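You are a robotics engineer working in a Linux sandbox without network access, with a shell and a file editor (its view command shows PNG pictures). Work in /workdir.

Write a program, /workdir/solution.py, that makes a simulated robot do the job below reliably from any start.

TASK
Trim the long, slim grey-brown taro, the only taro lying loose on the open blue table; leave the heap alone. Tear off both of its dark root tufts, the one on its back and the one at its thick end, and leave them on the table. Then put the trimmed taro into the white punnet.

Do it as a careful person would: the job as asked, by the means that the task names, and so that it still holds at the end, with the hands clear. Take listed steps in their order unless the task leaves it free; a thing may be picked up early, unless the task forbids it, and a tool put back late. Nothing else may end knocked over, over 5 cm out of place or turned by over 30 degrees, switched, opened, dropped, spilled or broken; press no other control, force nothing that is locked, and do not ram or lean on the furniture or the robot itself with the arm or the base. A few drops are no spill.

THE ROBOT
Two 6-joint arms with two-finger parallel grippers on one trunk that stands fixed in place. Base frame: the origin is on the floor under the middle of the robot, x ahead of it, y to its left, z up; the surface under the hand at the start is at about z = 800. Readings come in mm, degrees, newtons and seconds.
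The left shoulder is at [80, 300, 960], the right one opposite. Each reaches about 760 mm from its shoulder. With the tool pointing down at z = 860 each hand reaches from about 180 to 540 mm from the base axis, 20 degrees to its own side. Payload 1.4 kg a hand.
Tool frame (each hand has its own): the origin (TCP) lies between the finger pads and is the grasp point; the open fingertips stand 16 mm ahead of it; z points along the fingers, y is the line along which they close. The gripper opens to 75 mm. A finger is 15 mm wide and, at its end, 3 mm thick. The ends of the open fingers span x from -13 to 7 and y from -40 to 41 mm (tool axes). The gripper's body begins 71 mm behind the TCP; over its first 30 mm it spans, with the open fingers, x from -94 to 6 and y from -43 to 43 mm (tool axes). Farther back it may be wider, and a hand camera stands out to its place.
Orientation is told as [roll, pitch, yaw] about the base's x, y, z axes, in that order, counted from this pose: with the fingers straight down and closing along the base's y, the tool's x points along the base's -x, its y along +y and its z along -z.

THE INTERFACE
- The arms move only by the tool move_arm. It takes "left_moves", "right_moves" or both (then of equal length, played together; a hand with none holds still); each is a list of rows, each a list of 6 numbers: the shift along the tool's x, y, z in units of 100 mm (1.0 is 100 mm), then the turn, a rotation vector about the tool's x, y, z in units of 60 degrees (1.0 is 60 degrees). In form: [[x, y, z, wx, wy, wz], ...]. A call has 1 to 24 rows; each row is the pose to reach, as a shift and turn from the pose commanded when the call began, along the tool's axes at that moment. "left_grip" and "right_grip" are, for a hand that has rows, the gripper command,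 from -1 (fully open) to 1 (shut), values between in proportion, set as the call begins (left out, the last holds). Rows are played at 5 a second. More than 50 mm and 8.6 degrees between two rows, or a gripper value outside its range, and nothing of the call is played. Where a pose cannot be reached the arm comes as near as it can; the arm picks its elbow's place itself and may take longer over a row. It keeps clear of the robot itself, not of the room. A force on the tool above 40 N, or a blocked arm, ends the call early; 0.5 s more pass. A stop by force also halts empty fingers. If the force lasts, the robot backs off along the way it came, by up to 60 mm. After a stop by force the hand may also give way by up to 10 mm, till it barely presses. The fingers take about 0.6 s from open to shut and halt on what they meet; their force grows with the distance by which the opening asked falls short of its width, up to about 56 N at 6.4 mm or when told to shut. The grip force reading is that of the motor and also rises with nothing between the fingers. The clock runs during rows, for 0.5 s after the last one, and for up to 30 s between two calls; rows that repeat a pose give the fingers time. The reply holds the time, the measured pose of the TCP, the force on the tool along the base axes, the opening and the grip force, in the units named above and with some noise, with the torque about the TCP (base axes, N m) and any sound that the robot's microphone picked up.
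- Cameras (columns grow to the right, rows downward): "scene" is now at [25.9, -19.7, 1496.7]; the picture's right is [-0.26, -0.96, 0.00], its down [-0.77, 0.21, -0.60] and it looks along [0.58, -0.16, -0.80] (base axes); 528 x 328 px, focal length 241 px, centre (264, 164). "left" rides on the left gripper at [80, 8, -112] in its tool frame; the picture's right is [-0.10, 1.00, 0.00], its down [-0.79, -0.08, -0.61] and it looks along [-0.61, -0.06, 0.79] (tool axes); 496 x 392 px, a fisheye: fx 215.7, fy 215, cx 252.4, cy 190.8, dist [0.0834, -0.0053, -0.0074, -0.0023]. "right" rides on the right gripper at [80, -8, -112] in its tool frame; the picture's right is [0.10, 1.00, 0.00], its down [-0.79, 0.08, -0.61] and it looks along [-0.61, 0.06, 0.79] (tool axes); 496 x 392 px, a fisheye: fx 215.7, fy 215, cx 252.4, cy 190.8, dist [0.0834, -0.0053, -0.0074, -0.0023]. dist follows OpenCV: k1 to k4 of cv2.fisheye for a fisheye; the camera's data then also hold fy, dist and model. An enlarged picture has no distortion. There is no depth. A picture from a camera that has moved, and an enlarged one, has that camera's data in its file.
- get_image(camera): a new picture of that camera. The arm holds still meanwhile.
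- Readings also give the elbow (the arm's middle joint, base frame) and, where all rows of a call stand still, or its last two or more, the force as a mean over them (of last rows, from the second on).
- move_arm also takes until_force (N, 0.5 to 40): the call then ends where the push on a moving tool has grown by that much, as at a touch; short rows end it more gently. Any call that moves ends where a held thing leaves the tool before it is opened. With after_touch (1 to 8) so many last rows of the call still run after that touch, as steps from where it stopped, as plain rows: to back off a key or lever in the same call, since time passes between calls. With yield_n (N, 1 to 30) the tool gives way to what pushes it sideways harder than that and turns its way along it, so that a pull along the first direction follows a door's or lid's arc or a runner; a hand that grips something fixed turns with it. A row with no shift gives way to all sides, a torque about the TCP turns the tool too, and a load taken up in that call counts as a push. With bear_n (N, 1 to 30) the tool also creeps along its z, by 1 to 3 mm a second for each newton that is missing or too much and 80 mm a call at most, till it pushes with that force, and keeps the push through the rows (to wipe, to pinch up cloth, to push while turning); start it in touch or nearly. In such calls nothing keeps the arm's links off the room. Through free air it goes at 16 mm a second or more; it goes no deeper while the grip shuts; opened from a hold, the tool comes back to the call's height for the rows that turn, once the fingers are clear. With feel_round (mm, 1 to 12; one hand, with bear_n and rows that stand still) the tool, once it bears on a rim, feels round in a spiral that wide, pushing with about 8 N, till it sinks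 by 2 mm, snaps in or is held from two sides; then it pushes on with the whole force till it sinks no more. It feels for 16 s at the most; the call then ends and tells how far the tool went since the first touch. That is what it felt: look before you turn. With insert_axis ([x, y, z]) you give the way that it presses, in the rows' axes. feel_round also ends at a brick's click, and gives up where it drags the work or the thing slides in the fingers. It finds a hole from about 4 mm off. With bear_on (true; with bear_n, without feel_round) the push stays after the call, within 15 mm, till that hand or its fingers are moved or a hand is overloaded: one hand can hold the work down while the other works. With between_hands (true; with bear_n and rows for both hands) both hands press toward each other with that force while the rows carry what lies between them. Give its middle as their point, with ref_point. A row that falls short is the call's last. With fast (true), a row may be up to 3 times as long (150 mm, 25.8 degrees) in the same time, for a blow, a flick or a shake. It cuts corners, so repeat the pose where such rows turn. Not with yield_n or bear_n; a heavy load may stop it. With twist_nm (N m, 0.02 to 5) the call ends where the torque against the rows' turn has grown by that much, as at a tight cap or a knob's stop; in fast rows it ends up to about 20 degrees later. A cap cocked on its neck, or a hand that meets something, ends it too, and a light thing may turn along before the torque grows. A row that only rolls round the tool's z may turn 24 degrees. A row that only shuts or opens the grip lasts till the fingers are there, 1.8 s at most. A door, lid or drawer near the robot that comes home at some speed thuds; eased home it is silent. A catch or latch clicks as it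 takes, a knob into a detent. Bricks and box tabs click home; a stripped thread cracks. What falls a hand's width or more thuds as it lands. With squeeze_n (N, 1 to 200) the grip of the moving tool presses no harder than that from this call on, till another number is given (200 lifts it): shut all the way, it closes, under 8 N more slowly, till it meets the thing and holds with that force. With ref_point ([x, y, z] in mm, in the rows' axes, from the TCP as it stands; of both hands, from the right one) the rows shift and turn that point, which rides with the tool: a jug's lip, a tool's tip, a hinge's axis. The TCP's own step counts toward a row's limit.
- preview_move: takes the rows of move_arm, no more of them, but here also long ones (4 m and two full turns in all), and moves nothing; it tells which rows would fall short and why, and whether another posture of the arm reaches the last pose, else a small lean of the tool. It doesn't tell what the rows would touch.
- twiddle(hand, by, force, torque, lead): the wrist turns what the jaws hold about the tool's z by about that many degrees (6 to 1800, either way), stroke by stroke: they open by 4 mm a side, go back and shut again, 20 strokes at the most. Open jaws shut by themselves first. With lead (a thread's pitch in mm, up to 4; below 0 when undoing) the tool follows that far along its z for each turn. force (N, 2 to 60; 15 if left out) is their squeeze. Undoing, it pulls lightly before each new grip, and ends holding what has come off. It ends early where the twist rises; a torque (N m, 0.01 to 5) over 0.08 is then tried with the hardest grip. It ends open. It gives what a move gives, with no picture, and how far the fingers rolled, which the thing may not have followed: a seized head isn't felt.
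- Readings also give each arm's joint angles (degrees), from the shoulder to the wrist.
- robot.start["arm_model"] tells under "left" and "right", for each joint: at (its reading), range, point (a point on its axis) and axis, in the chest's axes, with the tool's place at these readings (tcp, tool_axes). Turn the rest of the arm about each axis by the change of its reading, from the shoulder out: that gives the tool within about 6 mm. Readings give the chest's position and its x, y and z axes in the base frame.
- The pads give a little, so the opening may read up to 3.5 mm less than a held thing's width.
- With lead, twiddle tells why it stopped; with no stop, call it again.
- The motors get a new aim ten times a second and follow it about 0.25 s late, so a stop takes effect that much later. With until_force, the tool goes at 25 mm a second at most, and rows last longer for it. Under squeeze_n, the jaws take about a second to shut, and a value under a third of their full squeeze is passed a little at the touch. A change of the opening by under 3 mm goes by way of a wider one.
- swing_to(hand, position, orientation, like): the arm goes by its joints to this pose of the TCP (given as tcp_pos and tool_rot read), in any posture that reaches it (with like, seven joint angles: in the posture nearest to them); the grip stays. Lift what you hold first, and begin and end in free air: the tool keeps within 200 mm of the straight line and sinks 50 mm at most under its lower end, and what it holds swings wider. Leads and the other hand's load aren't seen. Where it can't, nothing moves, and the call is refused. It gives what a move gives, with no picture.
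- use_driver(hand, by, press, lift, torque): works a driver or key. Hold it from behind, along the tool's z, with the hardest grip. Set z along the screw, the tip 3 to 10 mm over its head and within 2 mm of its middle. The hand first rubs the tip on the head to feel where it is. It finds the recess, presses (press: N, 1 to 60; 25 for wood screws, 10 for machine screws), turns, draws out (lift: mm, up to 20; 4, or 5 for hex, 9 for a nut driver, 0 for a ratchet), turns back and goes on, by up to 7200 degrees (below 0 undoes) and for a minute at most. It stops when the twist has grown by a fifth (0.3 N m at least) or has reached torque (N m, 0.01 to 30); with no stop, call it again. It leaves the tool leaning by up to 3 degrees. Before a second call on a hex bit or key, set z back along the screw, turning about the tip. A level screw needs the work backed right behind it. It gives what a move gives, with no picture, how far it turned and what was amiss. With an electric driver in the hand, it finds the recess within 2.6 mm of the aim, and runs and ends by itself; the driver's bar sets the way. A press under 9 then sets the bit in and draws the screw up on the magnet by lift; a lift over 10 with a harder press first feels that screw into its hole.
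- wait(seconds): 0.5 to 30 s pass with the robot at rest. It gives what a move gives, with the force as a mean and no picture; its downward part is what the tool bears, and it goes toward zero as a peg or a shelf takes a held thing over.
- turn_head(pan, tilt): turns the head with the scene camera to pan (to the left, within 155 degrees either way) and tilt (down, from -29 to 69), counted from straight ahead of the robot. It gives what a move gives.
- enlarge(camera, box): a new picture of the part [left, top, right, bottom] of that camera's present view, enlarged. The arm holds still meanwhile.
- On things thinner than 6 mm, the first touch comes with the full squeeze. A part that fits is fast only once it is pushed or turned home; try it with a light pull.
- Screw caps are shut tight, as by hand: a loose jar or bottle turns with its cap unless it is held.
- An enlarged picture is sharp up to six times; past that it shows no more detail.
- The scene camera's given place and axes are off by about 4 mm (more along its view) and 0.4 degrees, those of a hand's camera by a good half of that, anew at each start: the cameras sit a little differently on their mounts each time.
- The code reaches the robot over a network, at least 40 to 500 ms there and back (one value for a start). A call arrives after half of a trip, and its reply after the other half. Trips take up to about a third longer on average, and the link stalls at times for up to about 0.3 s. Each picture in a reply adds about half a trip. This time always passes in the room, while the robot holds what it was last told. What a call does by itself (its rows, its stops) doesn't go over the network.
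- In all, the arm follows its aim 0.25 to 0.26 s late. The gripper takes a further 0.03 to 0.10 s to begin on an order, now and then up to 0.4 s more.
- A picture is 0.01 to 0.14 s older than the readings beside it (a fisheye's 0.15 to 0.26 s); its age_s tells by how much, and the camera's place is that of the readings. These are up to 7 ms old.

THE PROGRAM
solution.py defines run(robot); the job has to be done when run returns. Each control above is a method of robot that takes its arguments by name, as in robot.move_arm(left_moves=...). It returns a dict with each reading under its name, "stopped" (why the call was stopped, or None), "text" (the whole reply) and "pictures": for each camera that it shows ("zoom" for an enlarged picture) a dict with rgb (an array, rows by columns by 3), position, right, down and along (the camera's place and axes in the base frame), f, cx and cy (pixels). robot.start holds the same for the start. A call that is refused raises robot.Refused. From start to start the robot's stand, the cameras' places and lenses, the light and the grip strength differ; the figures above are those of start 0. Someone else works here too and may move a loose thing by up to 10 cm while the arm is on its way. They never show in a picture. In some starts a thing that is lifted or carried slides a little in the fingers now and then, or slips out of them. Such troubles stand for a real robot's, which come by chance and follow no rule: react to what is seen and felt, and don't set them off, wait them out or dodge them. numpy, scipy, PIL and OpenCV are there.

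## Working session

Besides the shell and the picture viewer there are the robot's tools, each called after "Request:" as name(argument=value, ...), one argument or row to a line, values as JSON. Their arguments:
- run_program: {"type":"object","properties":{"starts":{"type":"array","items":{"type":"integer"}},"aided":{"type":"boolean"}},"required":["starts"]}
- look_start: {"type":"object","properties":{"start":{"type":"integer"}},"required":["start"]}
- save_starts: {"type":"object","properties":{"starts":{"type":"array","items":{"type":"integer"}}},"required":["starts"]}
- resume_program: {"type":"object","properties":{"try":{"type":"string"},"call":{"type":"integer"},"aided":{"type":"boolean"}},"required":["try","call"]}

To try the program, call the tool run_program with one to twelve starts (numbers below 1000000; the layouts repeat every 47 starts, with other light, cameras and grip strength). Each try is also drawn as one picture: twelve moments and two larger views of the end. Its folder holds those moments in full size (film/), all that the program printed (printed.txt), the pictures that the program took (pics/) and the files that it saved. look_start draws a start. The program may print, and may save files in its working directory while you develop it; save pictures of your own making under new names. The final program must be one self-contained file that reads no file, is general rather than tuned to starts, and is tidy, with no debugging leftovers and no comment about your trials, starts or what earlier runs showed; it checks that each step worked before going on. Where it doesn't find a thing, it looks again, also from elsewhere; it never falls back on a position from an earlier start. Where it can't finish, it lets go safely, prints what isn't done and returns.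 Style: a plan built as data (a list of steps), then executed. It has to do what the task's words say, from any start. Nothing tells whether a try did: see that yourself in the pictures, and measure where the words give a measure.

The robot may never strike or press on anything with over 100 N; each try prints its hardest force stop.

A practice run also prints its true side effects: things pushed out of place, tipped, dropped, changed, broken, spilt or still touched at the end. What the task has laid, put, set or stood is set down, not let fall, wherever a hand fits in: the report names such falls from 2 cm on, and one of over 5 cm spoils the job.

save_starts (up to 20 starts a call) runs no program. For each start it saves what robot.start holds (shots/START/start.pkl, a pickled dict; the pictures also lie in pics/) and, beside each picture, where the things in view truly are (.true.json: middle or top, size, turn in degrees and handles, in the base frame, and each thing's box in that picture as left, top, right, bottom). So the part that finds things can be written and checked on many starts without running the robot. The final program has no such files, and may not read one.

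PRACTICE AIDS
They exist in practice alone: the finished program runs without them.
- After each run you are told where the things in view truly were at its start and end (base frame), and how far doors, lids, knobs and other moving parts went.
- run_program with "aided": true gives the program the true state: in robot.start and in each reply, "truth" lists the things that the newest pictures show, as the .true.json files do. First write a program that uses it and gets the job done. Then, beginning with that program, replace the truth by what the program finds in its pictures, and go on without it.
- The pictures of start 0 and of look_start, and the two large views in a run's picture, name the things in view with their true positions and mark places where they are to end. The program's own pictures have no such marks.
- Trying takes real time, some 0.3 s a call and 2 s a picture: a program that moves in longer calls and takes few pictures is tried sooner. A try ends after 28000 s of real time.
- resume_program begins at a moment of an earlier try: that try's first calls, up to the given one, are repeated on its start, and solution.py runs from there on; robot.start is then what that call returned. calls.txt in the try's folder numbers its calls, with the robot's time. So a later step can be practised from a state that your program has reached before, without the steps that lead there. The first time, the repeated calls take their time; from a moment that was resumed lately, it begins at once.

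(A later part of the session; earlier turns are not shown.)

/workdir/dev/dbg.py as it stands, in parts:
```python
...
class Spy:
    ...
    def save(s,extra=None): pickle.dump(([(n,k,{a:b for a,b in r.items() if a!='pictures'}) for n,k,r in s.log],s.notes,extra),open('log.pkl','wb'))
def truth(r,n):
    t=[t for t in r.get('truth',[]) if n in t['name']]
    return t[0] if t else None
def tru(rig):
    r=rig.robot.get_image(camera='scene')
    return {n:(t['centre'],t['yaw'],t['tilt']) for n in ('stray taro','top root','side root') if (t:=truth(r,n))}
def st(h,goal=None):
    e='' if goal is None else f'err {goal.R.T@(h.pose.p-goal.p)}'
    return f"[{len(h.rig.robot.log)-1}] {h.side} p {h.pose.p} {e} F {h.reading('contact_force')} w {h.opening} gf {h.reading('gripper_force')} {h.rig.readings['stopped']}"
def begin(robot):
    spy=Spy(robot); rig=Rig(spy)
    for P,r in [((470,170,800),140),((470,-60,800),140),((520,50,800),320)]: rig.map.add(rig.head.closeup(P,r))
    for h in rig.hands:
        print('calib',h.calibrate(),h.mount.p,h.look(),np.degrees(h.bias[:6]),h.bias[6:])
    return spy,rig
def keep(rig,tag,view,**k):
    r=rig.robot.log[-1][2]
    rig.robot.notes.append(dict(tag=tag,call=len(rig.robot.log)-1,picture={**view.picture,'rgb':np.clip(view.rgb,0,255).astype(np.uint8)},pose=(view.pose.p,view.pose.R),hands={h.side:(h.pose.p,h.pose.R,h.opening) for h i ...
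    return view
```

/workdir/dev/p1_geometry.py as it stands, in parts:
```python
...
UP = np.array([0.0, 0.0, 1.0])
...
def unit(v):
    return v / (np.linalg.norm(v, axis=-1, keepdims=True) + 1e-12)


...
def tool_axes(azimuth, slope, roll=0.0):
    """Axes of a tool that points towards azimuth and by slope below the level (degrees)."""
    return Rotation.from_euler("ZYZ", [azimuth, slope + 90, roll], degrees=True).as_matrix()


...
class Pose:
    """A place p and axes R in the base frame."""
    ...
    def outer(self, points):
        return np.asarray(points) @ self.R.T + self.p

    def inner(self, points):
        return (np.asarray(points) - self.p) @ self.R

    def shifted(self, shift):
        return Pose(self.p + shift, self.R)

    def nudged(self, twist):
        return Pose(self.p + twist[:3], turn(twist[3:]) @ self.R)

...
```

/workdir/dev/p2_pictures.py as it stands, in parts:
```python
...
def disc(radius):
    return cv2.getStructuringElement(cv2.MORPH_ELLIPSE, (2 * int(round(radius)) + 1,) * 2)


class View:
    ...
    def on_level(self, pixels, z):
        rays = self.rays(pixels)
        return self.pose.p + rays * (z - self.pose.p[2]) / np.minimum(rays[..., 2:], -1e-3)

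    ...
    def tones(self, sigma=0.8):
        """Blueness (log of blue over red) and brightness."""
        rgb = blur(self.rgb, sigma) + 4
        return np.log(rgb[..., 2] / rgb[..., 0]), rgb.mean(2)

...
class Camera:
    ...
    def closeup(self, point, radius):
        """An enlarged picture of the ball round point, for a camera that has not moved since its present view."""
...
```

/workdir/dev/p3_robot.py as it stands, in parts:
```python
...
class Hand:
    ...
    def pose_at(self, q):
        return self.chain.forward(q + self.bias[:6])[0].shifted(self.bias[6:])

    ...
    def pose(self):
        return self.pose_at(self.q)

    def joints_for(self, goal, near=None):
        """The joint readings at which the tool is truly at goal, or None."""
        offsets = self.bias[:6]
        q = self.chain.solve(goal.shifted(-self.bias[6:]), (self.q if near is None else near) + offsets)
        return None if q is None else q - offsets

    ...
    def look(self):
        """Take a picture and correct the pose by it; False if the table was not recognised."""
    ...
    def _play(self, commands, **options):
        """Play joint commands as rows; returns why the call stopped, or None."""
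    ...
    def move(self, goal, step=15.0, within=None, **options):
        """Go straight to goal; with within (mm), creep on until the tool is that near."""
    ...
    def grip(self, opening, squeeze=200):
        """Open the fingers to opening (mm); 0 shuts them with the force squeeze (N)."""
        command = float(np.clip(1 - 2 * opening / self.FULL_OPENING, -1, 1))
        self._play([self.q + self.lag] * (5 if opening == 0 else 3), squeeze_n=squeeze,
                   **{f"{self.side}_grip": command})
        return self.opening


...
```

View /tmp/m.png

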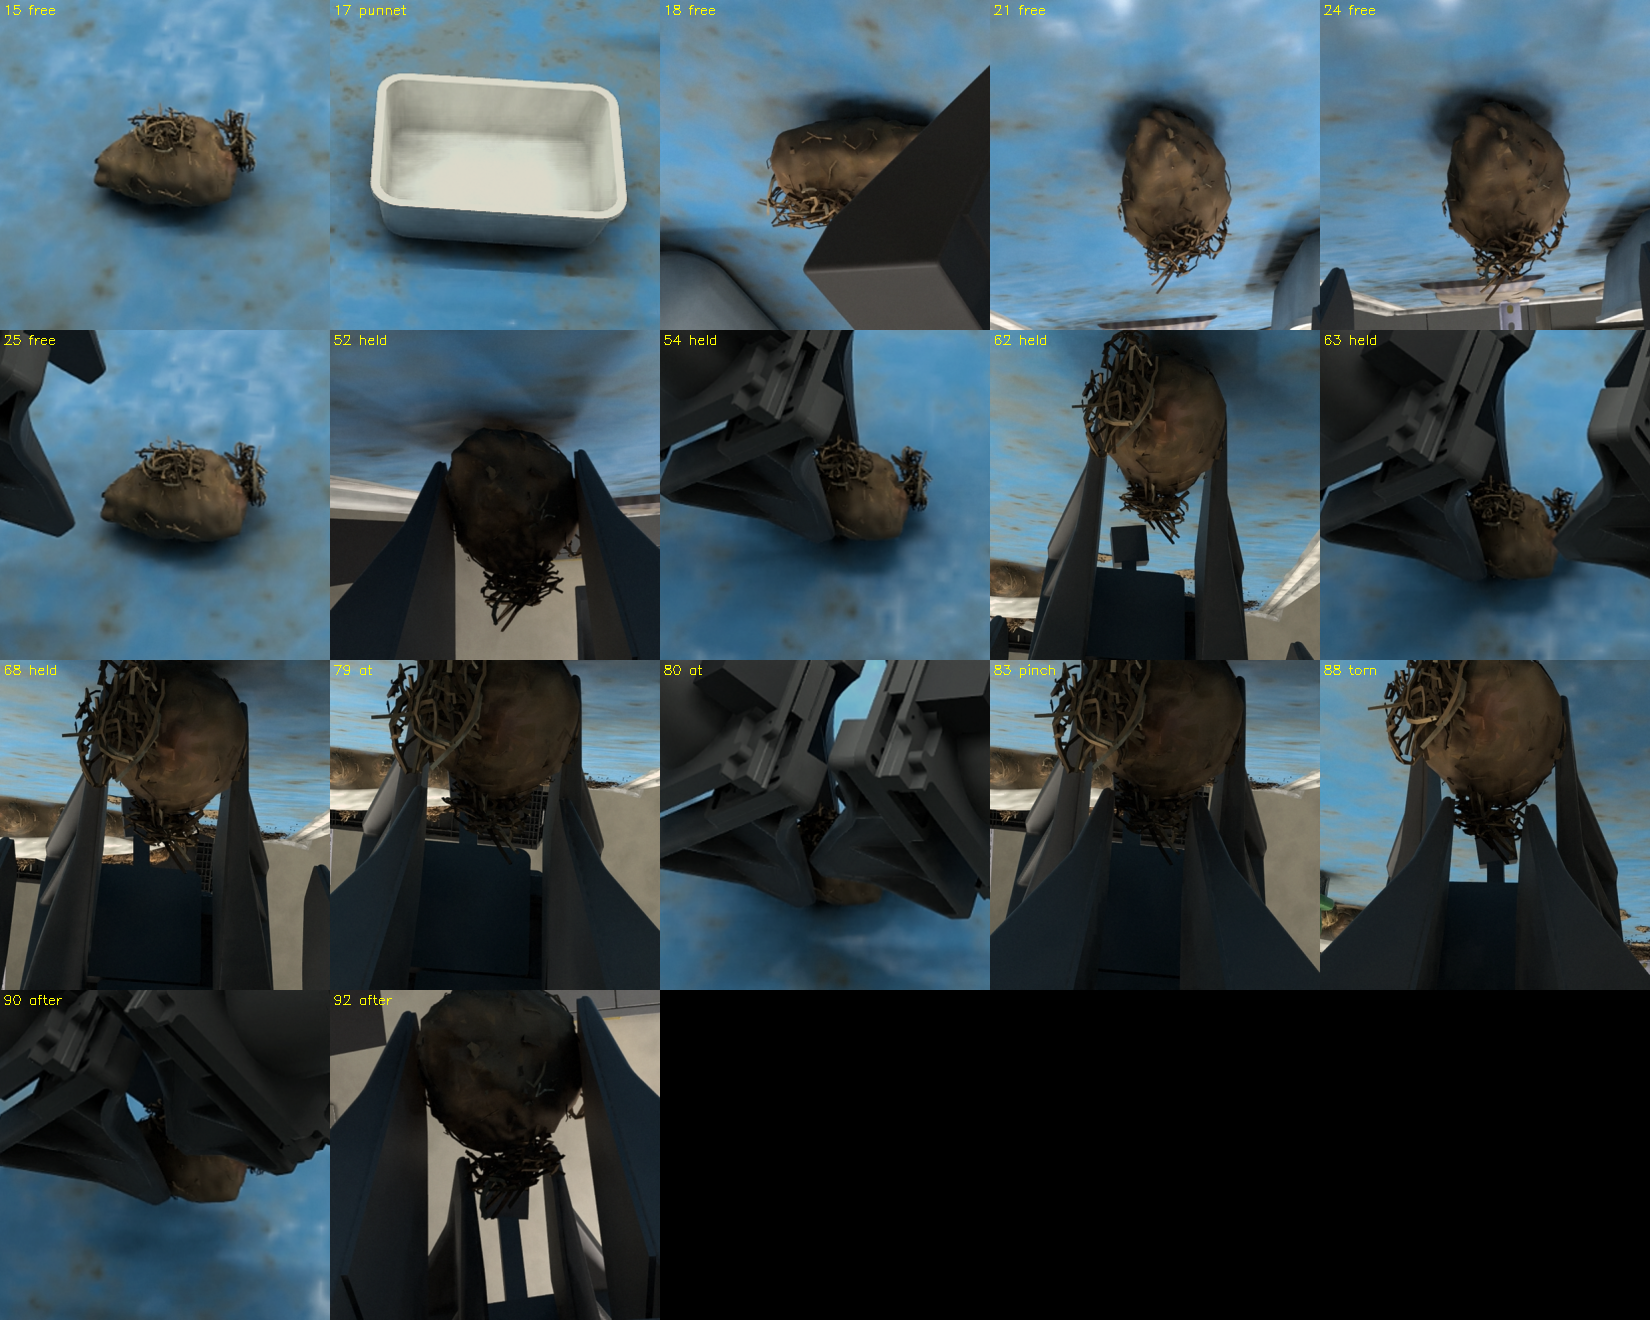

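```bash
cd /workdir; cat > dev/tr.py <<'E'
import sys,pickle,numpy as np
log,notes,extra=pickle.load(open(f'/workdir/runs/{sys.argv[1]}/log.pkl','rb'))
a=int(sys.argv[2]) if len(sys.argv)>2 else 0; b=int(sys.argv[3]) if len(sys.argv)>3 else 9999
for i,(n,k,r) in enumerate(log):
    if not a<=i<=b: continue
    T={t['name'].split()[-2] if 'tuft' not in t['name'] else t['name'][:4]:(*map(int,t['centre']),int(t['yaw']),t['tilt']) for t in r.get('truth') or [] if 'root' in t['name'] or 'stray' in t['name']}
    s=''
    if 'left_tcp_pos' in r:
        s=' '.join(f"{h[0].upper()} {r[h+'_tcp_pos']} F{r[h+'_contact_force']} w{r[h+'_gripper_width']}" for h in('left','right'))+f" {r.get('stopped') or ''} {r.get('sound','')}"
    print(i,n,[x[:7] for x in k if 'moves' in x] or k.get('camera',''),s,T or '')
E
python3 dev/tr.py 013_start0 78; python3 - <<'E'
import pickle
log,notes,extra=pickle.load(open('/workdir/runs/013_start0/log.pkl','rb'))
for i in (84,86,93,94): print(log[i][2]['text'][:900],'\n')
E
```

```text
78 get_image scene  {'stray': (427, 49, 817, -94, 17), 'top ': (429, 47, 845, -94, 17), 'side': (436, 13, 821, -94, 17)}
79 enlarge right  {'stray': (427, 49, 817, -94, 17), 'top ': (429, 47, 845, -94, 17), 'side': (436, 13, 821, -94, 17)}
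80 enlarge scene  {'stray': (427, 49, 817, -94, 17), 'top ': (429, 47, 845, -94, 17), 'side': (436, 13, 821, -94, 17)}
81 move_arm ['right_m'] L [427.3, 50.4, 824.9] F[-0.1, 1.4, 0.0] w34.9 R [423.3, 35.3, 854.1] F[0.4, -2.3, 1.2] w18.6   {'stray': (427, 50, 817, -93, 17), 'top ': (429, 47, 845, -92, 17), 'side': (435, 14, 821, -93, 17)}
82 get_image scene  {'stray': (427, 50, 817, -93, 17), 'top ': (429, 47, 845, -92, 17), 'side': (435, 14, 821, -93, 17)}
83 enlarge right  {'stray': (427, 50, 817, -93, 17), 'top ': (429, 47, 845, -92, 17), 'side': (435, 14, 821, -93, 17)}
84 move_arm ['right_m'] L [419.2, 34.3, 833.7] F[-0.8, -2.0, -0.1] w34.9 R [417.6, 14.0, 866.6] F[6.4, 7.6, -6.6] w18.4   {'stray': (417, 30, 828, -94, 20), 'top ': (420, 29, 856, -92, 20), 'side': (425, -6, 833, -94, 20)}
85 get_image scene  {'stray': (417, 30, 828, -94, 20), 'top ': (420, 29, 856, -92, 20), 'side': (425, -6, 833, -94, 20)}
86 move_arm ['right_m'] L [416.6, 11.1, 847.3] F[1.1, -8.4, 1.1] w34.9 R [413.1, -11.9, 882.7] F[-2.5, 7.1, -4.9] w17.8   {'stray': (414, 5, 843, -98, 20), 'top ': (417, 4, 871, -97, 21), 'side': (420, -31, 850, -98, 20)}
87 get_image right  {'stray': (414, 5, 843, -98, 20), 'top ': (417, 4, 871, -97, 21), 'side': (420, -31, 850, -98, 20)}
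88 enlarge right  {'stray': (414, 5, 843, -98, 20), 'top ': (417, 4, 871, -98, 21), 'side': (420, -31, 849, -98, 20)}
89 get_image scene  {'stray': (415, 5, 843, -98, 20), 'top ': (417, 4, 871, -98, 21), 'side': (420, -31, 849, -98, 20)}
90 enlarge scene  {'stray': (415, 5, 843, -98, 20), 'top ': (417, 4, 871, -98, 21), 'side': (420, -31, 849, -98, 20)}
91 get_image scene  {'stray': (415, 5, 843, -98, 20), 'top ': (417, 4, 871, -98, 21), 'side': (420, -31, 849, -98, 20)}
92 enlarge left  {'stray': (415, 5, 843, -98, 19), 'top ': (417, 4, 871, -98, 20), 'side': (420, -31, 849, -98, 19)}
93 move_arm ['right_m'] L [429.5, 18.1, 835.8] F[0.9, -10.9, -3.5] w34.8 R [422.2, -12.0, 864.8] F[-3.8, 11.4, 7.4] w17.7   {'stray': (428, 13, 830, -98, 9), 'top ': (428, 7, 857, -98, 10), 'side': (434, -24, 830, -98, 9)}
94 move_arm ['right_m'] L [439.3, 36.1, 830.7] F[0.5, -0.7, -0.8] w34.2 R [416.6, -89.4, 819.2] F[-1.0, 0.3, 0.5] w0.0 stopped in row 13 (right hand): the held thing left the tool; the commanded pose is now the measured one  {'stray': (438, 31, 826, -94, 24), 'top ': (437, 12, 847, -94, 24), 'side': (442, -37, 807, -134, 88)}
time_s: 79.0
left_tcp_pos: [419.2, 34.3, 833.7]
left_tool_rot: [2.8, -53.9, -104.8]
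left_contact_force: [-0.8, -2.0, -0.1]
left_ft_torque: [0.16, 0.1, 0.35]
left_gripper_width: 34.9
left_gripper_force: 51.4
left_joint angles: [22.8, 36.6, 0.0, 99.0, 29.2, 37.6, -73.2]
left_elbow: [223.9, 231.0, 1171.9]
right_tcp_pos: [417.6, 14.0, 866.6]
right_tool_rot: [-2.4, -58.7, 79.9]
right_contact_force: [6.4, 7.6, -6.6]
right_ft_torque: [-0.08, -0.12, -0.3]
right_gripper_width: 18.4
right_gripper_force: 56.3
right_joint angles: [31.0, 25.4, 0.0, 117.5, -11.8, 52.0, -29.7]
right_elbow: [174.2, -230.9, 1197.8]
right joints allow a turn about the tool's z of: [150.0, -80.0]
chest position: [0.1, 0.1, 960.2]
chest axes: [[1.0, 0.0, 0.0], [0.0, 1.0, 0.0], [0.0, 0.0, 1.0]]
head pan, tilt: [5.0, 55.0] 

time_s: 81.4
left_tcp_pos: [416.6, 11.1, 847.3]
left_tool_rot: [7.7, -58.4, -111.8]
left_contact_force: [1.1, -8.4, 1.1]
left_ft_torque: [0.04, 0.53, -0.09]
left_gripper_width: 34.9
left_gripper_force: 52.3
left_joint angles: [24.4, 36.6, 0.0, 98.3, 26.8, 33.2, -73.2]
left_elbow: [222.1, 226.9, 1171.8]
right_tcp_pos: [413.1, -11.9, 882.7]
right_tool_rot: [-0.7, -41.0, 68.5]
right_contact_force: [-2.5, 7.1, -4.9]
right_ft_torque: [0.24, -0.4, 0.27]
right_gripper_width: 17.8
right_gripper_force: 55.9
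right_joint angles: [34.1, 22.0, 0.0, 107.1, 15.0, 68.8, -27.3]
right_elbow: [157.9, -234.0, 1205.1]
right joints allow a turn about the tool's z of: [150.0, -90.0]
chest position: [0.1, 0.1, 960.2]
chest axes: [[1.0, 0.0, 0.0], [0.0, 1.0, 0.0], [0.0, 0.0, 1.0]]
head pan, tilt: [5.0, 55.0] 

time_s: 87.5
left_tcp_pos: [429.5, 18.1, 835.8]
left_tool_rot: [11.4, -52.8, -113.6]
left_contact_force: [0.9, -10.9, -3.5]
left_ft_torque: [0.31, 0.38, -0.03]
left_gripper_width: 34.8
left_gripper_force: 51.4
left_joint angles: [24.6, 37.0, 0.0, 98.3, 25.2, 39.0, -73.9]
left_elbow: [222.8, 225.9, 1171.0]
right_tcp_pos: [422.2, -12.0, 864.8]
right_tool_rot: [-0.7, -41.9, 66.3]
right_contact_force: [-3.8, 11.4, 7.4]
right_ft_torque: [0.3, -0.38, 0.28]
right_gripper_width: 17.7
right_gripper_force: 55.8
right_joint angles: [33.4, 24.5, 0.0, 108.5, 9.7, 69.3, -25.6]
right_elbow: [168.0, -229.0, 1199.9]
right joints allow a turn about the tool's z of: [150.0, -90.0]
chest position: [0.1, 0.1, 960.2]
chest axes: [[1.0, 0.0, 0.0], [0.0, 1.0, 0.0], [0.0, 0.0, 1.0]]
head pan, tilt: [5.0, 55.0] 

time_s: 90.7
left_tcp_pos: [439.3, 36.1, 830.7]
left_tool_rot: [10.4, -51.9, -110.4]
left_contact_force: [0.5, -0.7, -0.8]
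left_ft_torque: [-0.08, -0.03, 0.02]
left_gripper_width: 34.2
left_gripper_force: 47.4
left_joint angles: [22.3, 37.3, 0.0, 98.3, 25.7, 39.8, -74.3]
left_elbow: [226.9, 231.9, 1169.9]
right_tcp_pos: [416.6, -89.4, 819.2]
right_tool_rot: [-0.1, -27.7, 56.0]
right_contact_force: [-1.0, 0.3, 0.5]
right_ft_torque: [0.08, -0.06, 0.0]
right_gripper_width: 0.0
right_gripper_force: 41.3
right_joint angles: [28.1, 27.0, 0.0, 110.9, 17.2, 77.6, -25.0]
right_elbow: [183.0, -234.1, 1195.0]
right joints allow a turn about the tool's z of: [150.0, -90.0]
chest position: [0.1, 0.1, 960.2]
chest axes: [[1.0, 0.0, 0.0], [0.0, 1.0, 0.0], [0.0, 0.0, 1.0]]
head pan, tilt: [5.0, 55.0]
heard: pop
stopped in row 13 (right hand): the held thing left the tool; the commanded pose is now the m 
```

```bash
cd /workdir; python3 - <<'E'
import pickle
log,notes,extra=pickle.load(open('/workdir/runs/013_start0/log.pkl','rb'))
print(log[94][2].keys()); print(log[94][2].get('heard'))
for t in log[93][2]['truth']:
    if 'root' in t['name'] or 'stray' in t['name']: print(t)
log,notes,extra=pickle.load(open('/workdir/runs/012_start0/log.pkl','rb'))
for i,(n,k,r) in enumerate(log):
    if i>50 and n=='move_arm': print(i,r.get('heard'),r['left_contact_force'],r['left_ft_torque'],r['right_contact_force'],r['right_ft_torque'],r['left_tool_rot'],r['right_tool_rot'])
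E
```

```text
dict_keys(['stopped', 'text', 'time_s', 'left_tcp_pos', 'left_tool_rot', 'left_contact_force', 'left_ft_torque', 'left_gripper_width', 'left_gripper_force', 'left_joint angles', 'left_elbow', 'right_tcp_pos', 'right_tool_rot', 'right_contact_force', 'right_ft_torque', 'right_gripper_width', 'right_gripper_force', 'right_joint angles', 'right_elbow', "right joints allow a turn about the tool's z of", 'chest position', 'chest axes', 'head pan, tilt', 'heard', 'stopped in row 13 (right hand)', 'truth'])
pop
{'name': 'slim grey stray taro', 'centre': [428.0, 13.0, 830.0], 'size': [63.0, 41.0, 39.0], 'yaw': -98.0, 'tilt': 9, 'foot_top_z': [804.0, 855.0]}
{'name': 'top root tuft', 'centre': [428.0, 7.0, 857.0], 'size': [31.0, 25.0, 13.0], 'yaw': -98.0, 'tilt': 10, 'foot_top_z': [847.0, 867.0]}
{'name': 'side root tuft', 'centre': [434.0, -24.0, 830.0], 'size': [17.0, 21.0, 33.0], 'yaw': -98.0, 'tilt': 9, 'foot_top_z': [812.0, 848.0]}
53 None [0.4, 1.8, -1.6] [-0.13, 0.1, 0.19] [-3.6, -4.6, 1.9] [0.01, -0.12, -0.25] [3.1, -64.1, -91.4] [-3.1, -62.6, 94.3]
57 None [-0.4, 2.7, -1.6] [-0.04, 0.14, 0.27] [0.9, -1.0, 0.7] [0.04, -0.1, -0.27] [2.5, -64.2, -90.8] [-2.5, -61.8, 93.5]
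59 None [-1.0, 0.1, -1.1] [0.02, 0.17, 0.33] [0.6, -0.9, -3.7] [0.08, -0.2, -0.21] [1.9, -64.5, -90.4] [-1.9, -61.2, 92.9]
61 None [-1.0, 1.1, -1.0] [0.02, 0.16, 0.29] [0.7, -0.2, -3.5] [0.07, -0.26, -0.28] [1.5, -64.9, -90.2] [-1.6, -61.0, 92.7]
63 None [0.1, 0.9, -0.1] [0.01, 0.23, 0.29] [1.0, 0.7, -4.4] [0.12, -0.29, -0.24] [1.2, -65.1, -90.0] [-1.2, -60.5, 92.2]
65 pop [-0.2, 0.7, -1.2] [0.04, 0.12, 0.01] [3.8, 1.7, -2.6] [-0.08, -0.09, -0.02] [3.1, -65.7, -92.7] [-1.2, -60.9, 92.8]
67 None [-0.4, 0.4, -1.3] [0.03, 0.14, 0.01] [0.3, -0.3, -2.1] [-0.03, -0.1, -0.01] [4.4, -65.7, -94.2] [-1.1, -61.5, 93.1]
69 None [-0.3, 1.4, -0.7] [0.06, 0.15, -0.03] [0.3, 0.9, -1.7] [-0.01, -0.1, -0.01] [4.5, -65.7, -94.2] [-1.1, -61.6, 93.1]
71 None [-0.5, 2.0, -1.7] [0.02, 0.09, 0.0] [0.7, 0.7, -1.7] [-0.03, -0.07, -0.04] [4.6, -65.7, -94.3] [-0.5, -61.6, 92.6]
73 None [-0.6, 0.8, -1.5] [0.0, 0.14, 0.05] [0.6, 0.3, -3.1] [-0.01, -0.06, -0.09] [4.6, -65.7, -94.4] [-0.1, -61.6, 92.3]
75 None [-0.3, 0.0, -1.1] [0.02, 0.13, 0.02] [0.2, 0.5, -2.8] [0.02, -0.06, -0.07] [4.7, -65.7, -94.4] [-0.1, -61.6, 92.3]
```

```bash
cd /workdir/dev; cat > t2.py <<'E'
import numpy as np
from scipy.spatial.transform import Rotation
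MODE='up'
def run(robot):
    r=robot.start
    def A(r,s): return Rotation.from_euler("xyz", r[s+"_tool_rot"], degrees=True).as_matrix()@np.diag([-1.,1,-1])
    def show(r):
        T={t['name'][:4]:(*map(int,t['centre']),int(t['yaw']),t['tilt']) for t in r.get('truth') or [] if 'root' in t['name'] or 'stray' in t['name']}
        print(' '.join(f"{h[0].upper()} {r[h+'_tcp_pos']} F{r[h+'_contact_force']} T{r[h+'_ft_torque']} w{r[h+'_gripper_width']}" for h in('left','right')),r['stopped'],r.get('heard'),T)
    show(r)
    for k in range(14):
        a=A(r,'right')
        sh,tu={'up':([0,0,4.],[0,0,0]),'peel':([0,0,1.],a@[0,-3.,0]),'roll':([0,0,1.],a@[0,0,4.]),'twist':([0,0,1.],[0,0,3.])}[MODE]
        row=[*(np.array(sh)@a/100),*(np.array(tu)@a/60)]
        r=robot.move_arm(right_moves=[[float(x) for x in row]]*2); show(r)
        if r.get('heard'): break
E
cp t2.py ../solution.py
```

```text
(no output)
```

Request:
resume_program(
  try="013_start0",
  call=81,
  aided=true,
)

```text
start 0: the program ran to its end; ended at 89 s after 12 calls; force stops 0; side effects: long taro is still touched; long taro/cap is still touched; picture: runs/014_start0/film.png
truly, at the start (base frame, mm): slim grey stray taro middle [507.0, 126.0, 817.0], turned -90.0 degrees; punnet middle [635.0, -80.0, 827.0], turned -90.0 degrees; right work glove middle [470.0, -396.0, 804.0], turned -94.0 degrees; top root tuft middle [508.0, 124.0, 845.0], turned -90.0 degrees; side root tuft middle [519.0, 91.0, 823.0], turned -90.0 degrees; left work glove middle [654.0, -395.0, 804.0], turned -87.0 degrees; mud cake middle [573.0, 513.0, 804.0], turned -80.0 degrees; mud cake middle [467.0, 644.0, 805.0], turned -105.0 degrees; scrubbing brush middle [797.0, 341.0, 842.0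], turned -15.0 degrees; hand brush middle [820.0, -360.0, 839.0], turned -86.0 degrees
truly, at the end (base frame, mm): slim grey stray taro middle [422.0, 42.0, 821.0], turned -93.0 degrees; punnet middle [635.0, -80.0, 827.0], turned -90.0 degrees; top root tuft middle [419.0, 46.0, 879.0], turned -88.0 degrees; side root tuft middle [431.0, 7.0, 826.0], turned -93.0 degrees; right work glove middle [470.0, -396.0, 804.0], turned -94.0 degrees
8), 'side': (434, 14, 821, -93, 17)}
L [425.1, 50.0, 825.4] F[-0.2, 0.7, -0.2] T[0.01, -0.05, 0.15] w34.9 R [421.9, 34.7, 855.7] F[1.3, -1.0, -3.3] T[0.13, -0.16, -0.12] w18.4 None None {'slim': (424, 49, 818, -93, 18), 'top ': (427, 47, 846, -91, 18), 'side': (433, 13, 822, -93, 18)}
L [424.0, 49.2, 825.9] F[-0.7, 1.1, 0.3] T[0.04, -0.02, 0.14] w34.9 R [421.4, 34.3, 856.4] F[1.2, -0.9, -3.2] T[0.12, -0.22, -0.09] w18.4 None None {'slim': (424, 48, 819, -93, 19), 'top ': (426, 46, 846, -91, 19), 'side': (432, 13, 823, -93, 19)}
L [422.2, 47.9, 826.8] F[0.5, 0.5, 1.5] T[0.02, 0.0, 0.15] w34.9 R [419.7, 33.2, 857.8] F[2.8, 0.1, -5.0] T[0.05, -0.2, -0.16] w18.4 None None {'slim': (422, 47, 820, -92, 19), 'top ': (425, 45, 848, -91, 20), 'side': (430, 11, 824, -92, 19)}
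L [421.1, 46.5, 827.6] F[0.1, 1.5, 1.3] T[0.02, 0.06, 0.14] w34.9 R [418.8, 31.8, 859.4] F[1.4, -0.1, -4.3] T[0.08, -0.17, -0.08] w18.4 None None {'slim': (420, 45, 821, -92, 20), 'top ': (424, 44, 849, -91, 20), 'side': (429, 10, 826, -92, 20)}
L [420.1, 45.3, 828.5] F[-0.6, 0.2, 1.3] T[-0.01, 0.02, 0.15] w34.9 R [417.8, 30.9, 860.6] F[1.3, -0.2, -5.0] T[0.05, -0.16, -0.12] w18.3 None None {'slim': (419, 44, 822, -92, 20), 'top ': (423, 43, 850, -91, 21), 'side': (428, 8, 827, -92, 20)}
L [418.9, 44.2, 829.2] F[0.2, -0.3, 1.1] T[-0.04, 0.07, 0.14] w34.9 R [416.7, 29.5, 861.6] F[2.6, 0.5, -5.6] T[0.05, -0.24, -0.15] w18.3 None None {'slim': (418, 42, 823, -92, 21), 'top ': (421, 41, 851, -91, 21), 'side': (427, 7, 828, -92, 21)}
L [418.1, 43.3, 829.9] F[-0.7, 0.3, 1.1] T[-0.02, 0.09, 0.15] w34.9 R [416.2, 29.0, 862.5] F[1.5, -0.4, -5.3] T[0.03, -0.2, -0.14] w18.3 None None {'slim': (417, 42, 824, -92, 21), 'top ': (421, 41, 851, -91, 22), 'side': (426, 6, 829, -92, 21)}
L [417.1, 42.5, 830.8] F[-0.1, 0.4, 1.3] T[-0.07, 0.1, 0.13] w34.9 R [415.2, 27.4, 863.8] F[2.3, 0.7, -6.8] T[0.02, -0.21, -0.17] w18.3 None None {'slim': (416, 40, 825, -92, 22), 'top ': (420, 39, 852, -91, 22), 'side': (425, 4, 830, -92, 22)}
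L [416.3, 41.2, 831.5] F[0.1, 0.6, 2.1] T[-0.05, 0.16, 0.17] w34.9 R [414.3, 26.2, 865.4] F[1.2, 0.0, -6.6] T[0.01, -0.31, -0.16] w18.3 None None {'slim': (415, 38, 826, -92, 23), 'top ': (419, 38, 854, -91, 23), 'side': (423, 3, 832, -92, 23)}
L [423.5, 44.7, 828.2] F[-0.2, -0.2, 0.2] T[-0.04, 0.12, 0.01] w34.9 R [414.5, 33.3, 889.1] F[0.5, -0.1, -1.2] T[-0.09, -0.09, -0.05] w18.1 None pop {'slim': (422, 42, 821, -93, 19), 'top ': (419, 46, 879, -88, 20), 'side': (430, 7, 826, -93, 19)}
```

```bash
cd /workdir/dev; sed "s/^MODE=.*/MODE='roll'/" t2.py > ../solution.py
```

```text
(no output)
```

Request:
resume_program(
  try="013_start0",
  call=81,
  aided=true,
)

```text
start 0: the program ran to its end; ended at 81 s after 5 calls; force stops 0; side effects: long taro is still touched; long taro/cap is still touched; picture: runs/015_start0/film.png
truly, at the start (base frame, mm): slim grey stray taro middle [507.0, 126.0, 817.0], turned -90.0 degrees; punnet middle [635.0, -80.0, 827.0], turned -90.0 degrees; right work glove middle [470.0, -396.0, 804.0], turned -94.0 degrees; top root tuft middle [508.0, 124.0, 845.0], turned -90.0 degrees; side root tuft middle [519.0, 91.0, 823.0], turned -90.0 degrees; left work glove middle [654.0, -395.0, 804.0], turned -87.0 degrees; mud cake middle [573.0, 513.0, 804.0], turned -80.0 degrees; mud cake middle [467.0, 644.0, 805.0], turned -105.0 degrees; scrubbing brush middle [797.0, 341.0, 842.0], turned -15.0 degrees; hand brush middle [820.0, -360.0, 839.0], turned -86.0 degrees
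truly, at the end (base frame, mm): slim grey stray taro middle [422.0, 50.0, 818.0], turned -92.0 degrees; punnet middle [635.0, -80.0, 827.0], turned -90.0 degrees; top root tuft middle [422.0, 53.0, 850.0], turned -91.0 degrees; side root tuft middle [431.0, 14.0, 822.0], turned -92.0 degrees; right work glove middle [470.0, -396.0, 804.0], turned -94.0 degrees
L [427.3, 50.3, 824.8] F[0.0, 0.9, 0.5] T[-0.02, -0.01, 0.15] w34.9 R [423.3, 35.2, 854.1] F[-0.4, -4.2, 2.5] T[-0.04, -0.05, -0.05] w18.6 None None {'slim': (427, 50, 817, -93, 17), 'top ': (429, 47, 845, -92, 17), 'side': (435, 14, 821, -93, 17)}
L [426.1, 50.6, 824.8] F[-0.5, 0.9, 1.1] T[0.05, 0.22, 0.01] w34.9 R [422.6, 35.2, 854.3] F[-2.1, -3.3, 1.1] T[-0.05, -0.42, 0.01] w18.4 None None {'slim': (426, 50, 817, -93, 17), 'top ': (428, 47, 845, -92, 19), 'side': (434, 14, 821, -93, 17)}
L [424.2, 51.2, 824.7] F[0.9, 1.2, 0.7] T[0.11, 0.36, -0.08] w34.9 R [421.2, 35.5, 854.1] F[-3.5, -4.6, 0.4] T[-0.07, -0.62, 0.08] w18.3 None None {'slim': (423, 51, 818, -92, 18), 'top ': (427, 48, 845, -92, 20), 'side': (433, 15, 821, -92, 18)}
L [422.3, 51.8, 824.8] F[1.3, 1.3, 0.7] T[0.1, 0.47, -0.08] w34.9 R [419.8, 35.7, 854.1] F[-5.3, -3.3, 0.3] T[-0.13, -0.79, 0.04] w18.1 None None {'slim': (422, 51, 818, -91, 19), 'top ': (425, 49, 845, -91, 21), 'side': (431, 15, 821, -91, 19)}
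L [421.5, 52.4, 824.7] F[0.8, 1.7, 1.0] T[0.1, 0.37, 0.0] w34.9 R [418.9, 36.0, 853.9] F[-5.3, -2.7, 1.5] T[-0.11, -0.58, 0.05] w18.1 None None {'slim': (421, 52, 818, -91, 19), 'top ': (425, 49, 845, -91, 21), 'side': (430, 16, 821, -91, 19)}
L [422.9, 50.5, 825.2] F[-0.4, 0.5, 0.7] T[0.06, 0.1, 0.04] w34.9 R [416.7, 38.5, 857.8] F[-4.1, -2.9, 1.5] T[-0.01, -0.13, -0.01] w18.1 None pop {'slim': (422, 50, 818, -92, 19), 'top ': (422, 53, 850, -91, 23), 'side': (431, 14, 822, -92, 19)}
```

```bash
cd /workdir/dev; sed "s/^MODE=.*/MODE='peel'/" t2.py > ../solution.py
```

```text
(no output)
```

Request:
resume_program(
  try="013_start0",
  call=81,
  aided=true,
)

```text
start 0: the program ran to its end; ended at 80 s after 4 calls; force stops 0; side effects: long taro is still touched; long taro/cap is still touched; picture: runs/016_start0/film.png
truly, at the start (base frame, mm): slim grey stray taro middle [507.0, 126.0, 817.0], turned -90.0 degrees; punnet middle [635.0, -80.0, 827.0], turned -90.0 degrees; right work glove middle [470.0, -396.0, 804.0], turned -94.0 degrees; top root tuft middle [508.0, 124.0, 845.0], turned -90.0 degrees; side root tuft middle [519.0, 91.0, 823.0], turned -90.0 degrees; left work glove middle [654.0, -395.0, 804.0], turned -87.0 degrees; mud cake middle [573.0, 513.0, 804.0], turned -80.0 degrees; mud cake middle [467.0, 644.0, 805.0], turned -105.0 degrees; scrubbing brush middle [797.0, 341.0, 842.0], turned -15.0 degrees; hand brush middle [820.0, -360.0, 839.0], turned -86.0 degrees
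truly, at the end (base frame, mm): slim grey stray taro middle [427.0, 50.0, 818.0], turned -93.0 degrees; punnet middle [635.0, -80.0, 827.0], turned -90.0 degrees; top root tuft middle [426.0, 54.0, 857.0], turned -88.0 degrees; side root tuft middle [436.0, 14.0, 821.0], turned -93.0 degrees; right work glove middle [470.0, -396.0, 804.0], turned -94.0 degrees
L [427.3, 50.3, 824.8] F[0.0, 0.9, 0.5] T[-0.02, -0.01, 0.15] w34.9 R [423.3, 35.2, 854.1] F[-0.4, -4.2, 2.5] T[-0.04, -0.05, -0.05] w18.6 None None {'slim': (427, 50, 817, -93, 17), 'top ': (429, 47, 845, -92, 17), 'side': (435, 14, 821, -93, 17)}
L [427.3, 50.4, 824.8] F[-0.3, 1.3, 1.0] T[0.01, -0.03, 0.1] w34.9 R [423.3, 34.8, 853.8] F[0.6, -1.7, 3.2] T[-0.29, -0.03, -0.18] w18.4 None None {'slim': (427, 50, 817, -93, 17), 'top ': (429, 47, 845, -92, 17), 'side': (435, 14, 821, -93, 17)}
L [427.2, 50.5, 824.8] F[0.1, 0.6, -0.4] T[0.04, -0.01, 0.15] w34.9 R [423.1, 34.4, 853.4] F[-0.2, -1.6, 1.9] T[-0.32, -0.05, -0.35] w18.4 None None {'slim': (427, 50, 817, -93, 17), 'top ': (429, 47, 845, -92, 16), 'side': (435, 14, 821, -93, 17)}
L [427.0, 50.7, 824.8] F[-0.8, 1.4, -0.5] T[0.06, 0.02, 0.13] w34.9 R [422.7, 34.1, 852.9] F[0.3, -1.3, 2.8] T[-0.33, -0.04, -0.28] w18.3 None None {'slim': (426, 50, 817, -93, 17), 'top ': (429, 47, 845, -91, 16), 'side': (435, 14, 821, -93, 17)}
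L [428.0, 50.4, 825.1] F[-0.9, 0.4, 0.2] T[0.12, 0.05, 0.03] w34.9 R [420.6, 40.1, 862.7] F[0.8, -1.0, 3.3] T[-0.05, 0.02, -0.06] w18.1 None pop {'slim': (427, 50, 818, -93, 17), 'top ': (426, 54, 857, -88, 13), 'side': (436, 14, 821, -93, 17)}
```

```bash
cd /workdir/dev; cat > t1.py <<'E'
def run(robot):
    spy,rig=begin(robot)
    try: go(spy,rig)
    except Trouble as e: print('TROUBLE',e)
    finally: spy.save()
def offset(rig,c):
    v=keep(rig,'free',rig.head.closeup(c,70)); b,br=v.tones()
    m=cv2.morphologyEx((b<-0.1).astype(np.uint8),cv2.MORPH_OPEN,disc(3))
    n,lab,stats,cen=cv2.connectedComponentsWithStats(m); i=1+stats[1:,4].argmax()
    return (v.on_level(cen[i],822)-c)*[1,1,0]
def go(spy,rig):
    L,R=rig.left,rig.right
    def T(n):
        t=tru(rig); return np.array(t[n][0])+off
    def yaw(): return tru(rig)['stray taro'][1]
    off=np.zeros(3); c=T('stray taro'); raw=offset(rig,c)
    off=raw-[-2.4,-4,0]; c=c+off; print('off',off)
    pun=np.array(truth(spy.get_image(camera='scene'),'punnet')['centre'])+off
    keep(rig,'punnet',rig.head.closeup(pun,130))
    for _ in range(3):
        az=yaw(); f=tool_axes(az,0)[:,2]
        G=Pose(c-15*f+[0,0,5],tool_axes(az,40))
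        pre=G.shifted(-35*f+[0,0,40])
        L.move(Pose(c+[-75,70,90],tool_axes(-40,60)),25); print(L.look()); keep(rig,'free',L.camera.closeup(c,55))
        L.move(pre,20,within=2); print(L.look(),st(L,pre)); keep(rig,'free',L.camera.closeup(c,50)); keep(rig,'free',rig.head.closeup(c,70))
        c2=T('stray taro')
        if np.linalg.norm(c2-c)<3: break
        print('MOVED',c2-c,tru(rig)); c=c2
    L.move(G,6,within=1.2); print(L.look(),st(L,G)); L.move(G,6,within=1.2)
    L.grip(0); print(st(L,G),tru(rig))
    W=Pose([pun[0]-200,60,822.5],tool_axes(-102,40))
    L.move(L.pose.shifted([0,0,12]),5); L.move(W.shifted([0,0,12]),12,within=2); print(L.look(),st(L,W),tru(rig))
    L.move(W,4,within=1.2); print(L.look(),st(L,W),tru(rig))
    keep(rig,'held',L.camera.closeup(T('stray taro'),45)); keep(rig,'held',rig.head.closeup(T('stray taro'),70))
    for name,az,el,grasp,drop in (('top root',78,30,[-2,0,16],[-15,-120]),('side root',104,39,[0,0,9],[15,-160])):
        c=T('stray taro'); R.grip(75)
        for a,e,d,h in ((45,55,75,75),(100,55,75,55)):
            R.move(Pose(c-d*tool_axes(a,0)[:,2]+[0,0,h],tool_axes(a,e)),25); print(R.look()); keep(rig,'held',R.camera.closeup(c,55))
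        keep(rig,'held',rig.head.closeup(c,70))
        t=T(name); A=tool_axes(az,el); P=Pose(t-A@grasp,A)
        R.move(P.shifted(A@[0,0,-25]),12,within=1.5); print(R.look(),st(R,P)); keep(rig,'near',R.camera.closeup(t,45))
        R.grip(34 if name[0]=='t' else 38)
        t=T(name); P=Pose(t-A@grasp,A)
        R.move(P,4,within=1.2); print(R.look(),st(R,P),tru(rig)); keep(rig,'at',R.camera.closeup(t,40)); keep(rig,'at',rig.head.closeup(t,70))
        R.grip(0); print(st(R,P),tru(rig)); keep(rig,'pinch',R.camera.closeup(t,40))
        d=UP if name[0]=='t' else unit(-A[:,2]*[1,1,0.3])
        q=R.q+R.lag; C=R.pose_at(q); gap=L.pose.inner(R.pose.p)
        for k in range(7):
            path=[]
            for j in range(4):
                C=C.nudged(np.r_[3*d,A[:,2]*np.radians(2 if k<4 else 0)]); q=R.joints_for(C,q); path.append(q)
            R._play(path); g=np.linalg.norm(L.pose.inner(R.pose.p)-gap); print(k,rig.readings.get('heard'),round(g,1),st(R,P))
            if g>16: break
        print(st(L,W),tru(rig))
        D=Pose([*(W.p[:2]+drop),821],tool_axes(70,50))
        R.move(R.pose.shifted([0,-30,10]),10)
        R.move(D.shifted([0,0,30]),15); print(R.look(),st(R,D)); keep(rig,'torn',R.camera.closeup(R.pose.outer([0,0,10]),40)); keep(rig,'after',rig.head.closeup(T('stray taro'),70)); L.look(); keep(rig,'after',L.camera.closeup(T('stray taro'),45))
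        R.move(D,6,within=2.5); print(st(R,D),tru(rig)); R.grip(45); R.move(D.shifted([0,0,50]),12); print(tru(rig))
    L.grip(70); L.move(L.pose.shifted([5,35,40]),8); L.move(Pose([400,250,920],tool_axes(-60,50)),25); print(tru(rig))
    c=T('stray taro'); A=tool_axes(yaw()+180,50); G=Pose(c+[0,0,3]-A@[0,0,4],A); R.grip(75)
    R.move(Pose(c+[-50,-50,80],tool_axes(40,60)),25); R.look(); keep(rig,'bare',R.camera.closeup(c,50))
    R.move(G.shifted(A@[0,0,-50]),20,within=2); print(R.look(),st(R,G)); keep(rig,'bare',R.camera.closeup(c,50)); keep(rig,'bare',rig.head.closeup(c,70))
    R.move(G,6,within=1.2); R.grip(0); print(st(R,G),tru(rig))
    R.move(R.pose.shifted([0,0,20]),6)
    pun=np.array(truth(spy.get_image(camera='scene'),'punnet')['centre'])+off
    A=tool_axes(25,52); Q=Pose([pun[0]-5,pun[1],826],A)
    R.move(Pose([pun[0]-130,pun[1]+20,890],A),20); print(R.look(),st(R,Q),tru(rig))
    R.move(Q.shifted([0,0,64]),15,within=2); print(R.look(),st(R,Q),tru(rig)); keep(rig,'over',rig.head.closeup(pun,130))
    R.move(Q,6,within=2); print(st(R,Q),tru(rig)); R.grip(55); R.move(R.pose.shifted([-15,0,75]),10); R.move(Pose([420,-250,930],tool_axes(0,70)),25); print(tru(rig))
    keep(rig,'end',rig.head.closeup(pun,130)); keep(rig,'end',rig.head.closeup(D.p,100))
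E
cat p1_geometry.py p2_pictures.py p3_robot.py dbg.py t1.py > ../solution.py; python3 -c "import ast;ast.parse(open('../solution.py').read())"
```

```text
(no output)
```

Request:
run_program(
  starts=[0],
  aided=true,
)

```text
start 0: the program ran to its end; ended at 202 s after 199 calls; force stops 1, the hardest at 40 N; side effects: none; picture: runs/017_start0/film.png
truly, at the start (base frame, mm): slim grey stray taro middle [507.0, 126.0, 817.0], turned -90.0 degrees; punnet middle [635.0, -80.0, 827.0], turned -90.0 degrees; right work glove middle [470.0, -396.0, 804.0], turned -94.0 degrees; top root tuft middle [508.0, 124.0, 845.0], turned -90.0 degrees; side root tuft middle [519.0, 91.0, 823.0], turned -90.0 degrees; left work glove middle [654.0, -395.0, 804.0], turned -87.0 degrees; mud cake middle [573.0, 513.0, 804.0], turned -80.0 degrees; mud cake middle [467.0, 644.0, 805.0], turned -105.0 degrees; scrubbing brush middle [797.0, 341.0, 842.0], turned -15.0 degrees; hand brush middle [820.0, -360.0, 839.0], turned -86.0 degrees
truly, at the end (base frame, mm): slim grey stray taro middle [635.0, -78.0, 821.0], turned -156.0 degrees; punnet middle [637.0, -79.0, 827.0], turned -90.0 degrees; right work glove middle [470.0, -396.0, 804.0], turned -94.0 degrees; side root tuft middle [463.0, -85.0, 806.0], turned 142.0 degrees; top root tuft middle [430.0, -47.0, 807.0], turned -101.0 degrees; left work glove middle [654.0, -395.0, 804.0], turned -87.0 degrees; mud cake middle [573.0, 513.0, 804.0], turned -80.0 degrees; scrubbing brush middle [797.0, 341.0, 842.0], turned -15.0 degrees; mud cake middle [467.0, 644.0, 805.0], turned -105.0 degrees; hand brush middle [820.0, -360.0, 839.0], turned -86.0 degrees
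)}
[129] right p [445.4  -3.8 826.6] err [ 2.8  0.8 -0.1] F [-0.2, -0.2, 0.0] w 19.6 gf 56.6 None {'stray taro': ([432.0, 38.0, 820.0], -96.0, 24), 'top root': ([430.0, -47.0, 807.0], -101.0, 0), 'side root': ([438.0, 1.0, 821.0], -106.0, 13)}
0 None 15.4 [132] right p [450.  -12.6 838.2] err [ -0.3  -1.6 -14.9] F [-4.1, -0.1, -1.1] w 19.5 gf 55.8 None
1 None 27.5 [133] right p [454.3 -22.8 844.3] err [  1.9  -3.3 -27.2] F [-6.5, -1.5, 0.7] w 19.5 gf 55.8 None
[133] left p [440.5  58.7 824.6] err [-2.5 -0.2 -0.3] F [-0.5, -0.5, -0.6] w 32.9 gf 45.0 None {'stray taro': ([432.0, 38.0, 820.0], -96.0, 24), 'top root': ([430.0, -47.0, 807.0], -101.0, 0), 'side root': ([446.0, -16.0, 839.0], -115.0, 10)}
True [137] right p [ 453.7 -101.6  848.9] err [-16.2   1.6 -22.9] F [7.7, 2.1, -2.1] w 19.3 gf 55.7 None
[147] right p [455.2 -99.6 822.9] err [-1.3  0.9 -1.3] F [-5.7, -2.7, 7.1] w 18.9 gf 55.7 None {'stray taro': ([432.0, 38.0, 820.0], -96.0, 24), 'top root': ([430.0, -47.0, 807.0], -101.0, 0), 'side root': ([453.0, -95.0, 816.0], -144.0, 21)}
{'stray taro': ([432.0, 38.0, 820.0], -96.0, 24), 'top root': ([430.0, -47.0, 807.0], -101.0, 0), 'side root': ([463.0, -85.0, 806.0], 142.0, 92)}
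{'stray taro': ([416.0, 39.0, 817.0], -107.0, 35), 'top root': ([430.0, -47.0, 807.0], -101.0, 0), 'side root': ([463.0, -85.0, 806.0], 142.0, 92)}
True [164] right p [411.5  10.2 858.6] err [  1.5   0.5 -47.6] F [-2.6, -1.9, -1.6] w 74.8 gf 0.2 None
[173] right p [421.   39.6 822. ] err [ 1.3 -0.   0.3] F [1.5, 1.6, -0.1] w 35.1 gf 55.7 None {'stray taro': ([418.0, 38.0, 817.0], -107.0, 32), 'top root': ([430.0, -47.0, 807.0], -101.0, 0), 'side root': ([463.0, -85.0, 806.0], 142.0, 92)}
True [178] right p [506.1 -55.6 882.1] err [  51.3   73.5 -111.4] F [0.9, 0.6, -0.9] w 34.8 gf 54.6 None {'stray taro': ([505.0, -58.0, 878.0], -155.0, 32), 'top root': ([430.0, -47.0, 807.0], -101.0, 0), 'side root': ([463.0, -85.0, 806.0], 142.0, 92)}
True [186] right p [632.3 -80.4 887.8] err [-34.   -2.4 -51.9] F [-0.8, -0.2, -2.2] w 34.8 gf 54.4 None {'stray taro': ([632.0, -82.0, 880.0], -155.0, 32), 'top root': ([430.0, -47.0, 807.0], -101.0, 0), 'side root': ([463.0, -85.0, 806.0], 142.0, 92)}
[192] right p [635.6 -74.9 827. ] err [-0.7  1.2 -0.7] F [-5.1, -2.7, 0.7] w 34.9 gf 55.1 None {'stray taro': ([636.0, -79.0, 821.0], -155.0, 31), 'side root': ([463.0, -85.0, 806.0], 142.0, 92)}
{'stray taro': ([635.0, -78.0, 821.0], -156.0, 35), 'side root': ([463.0, -85.0, 806.0], 142.0, 92)}
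```

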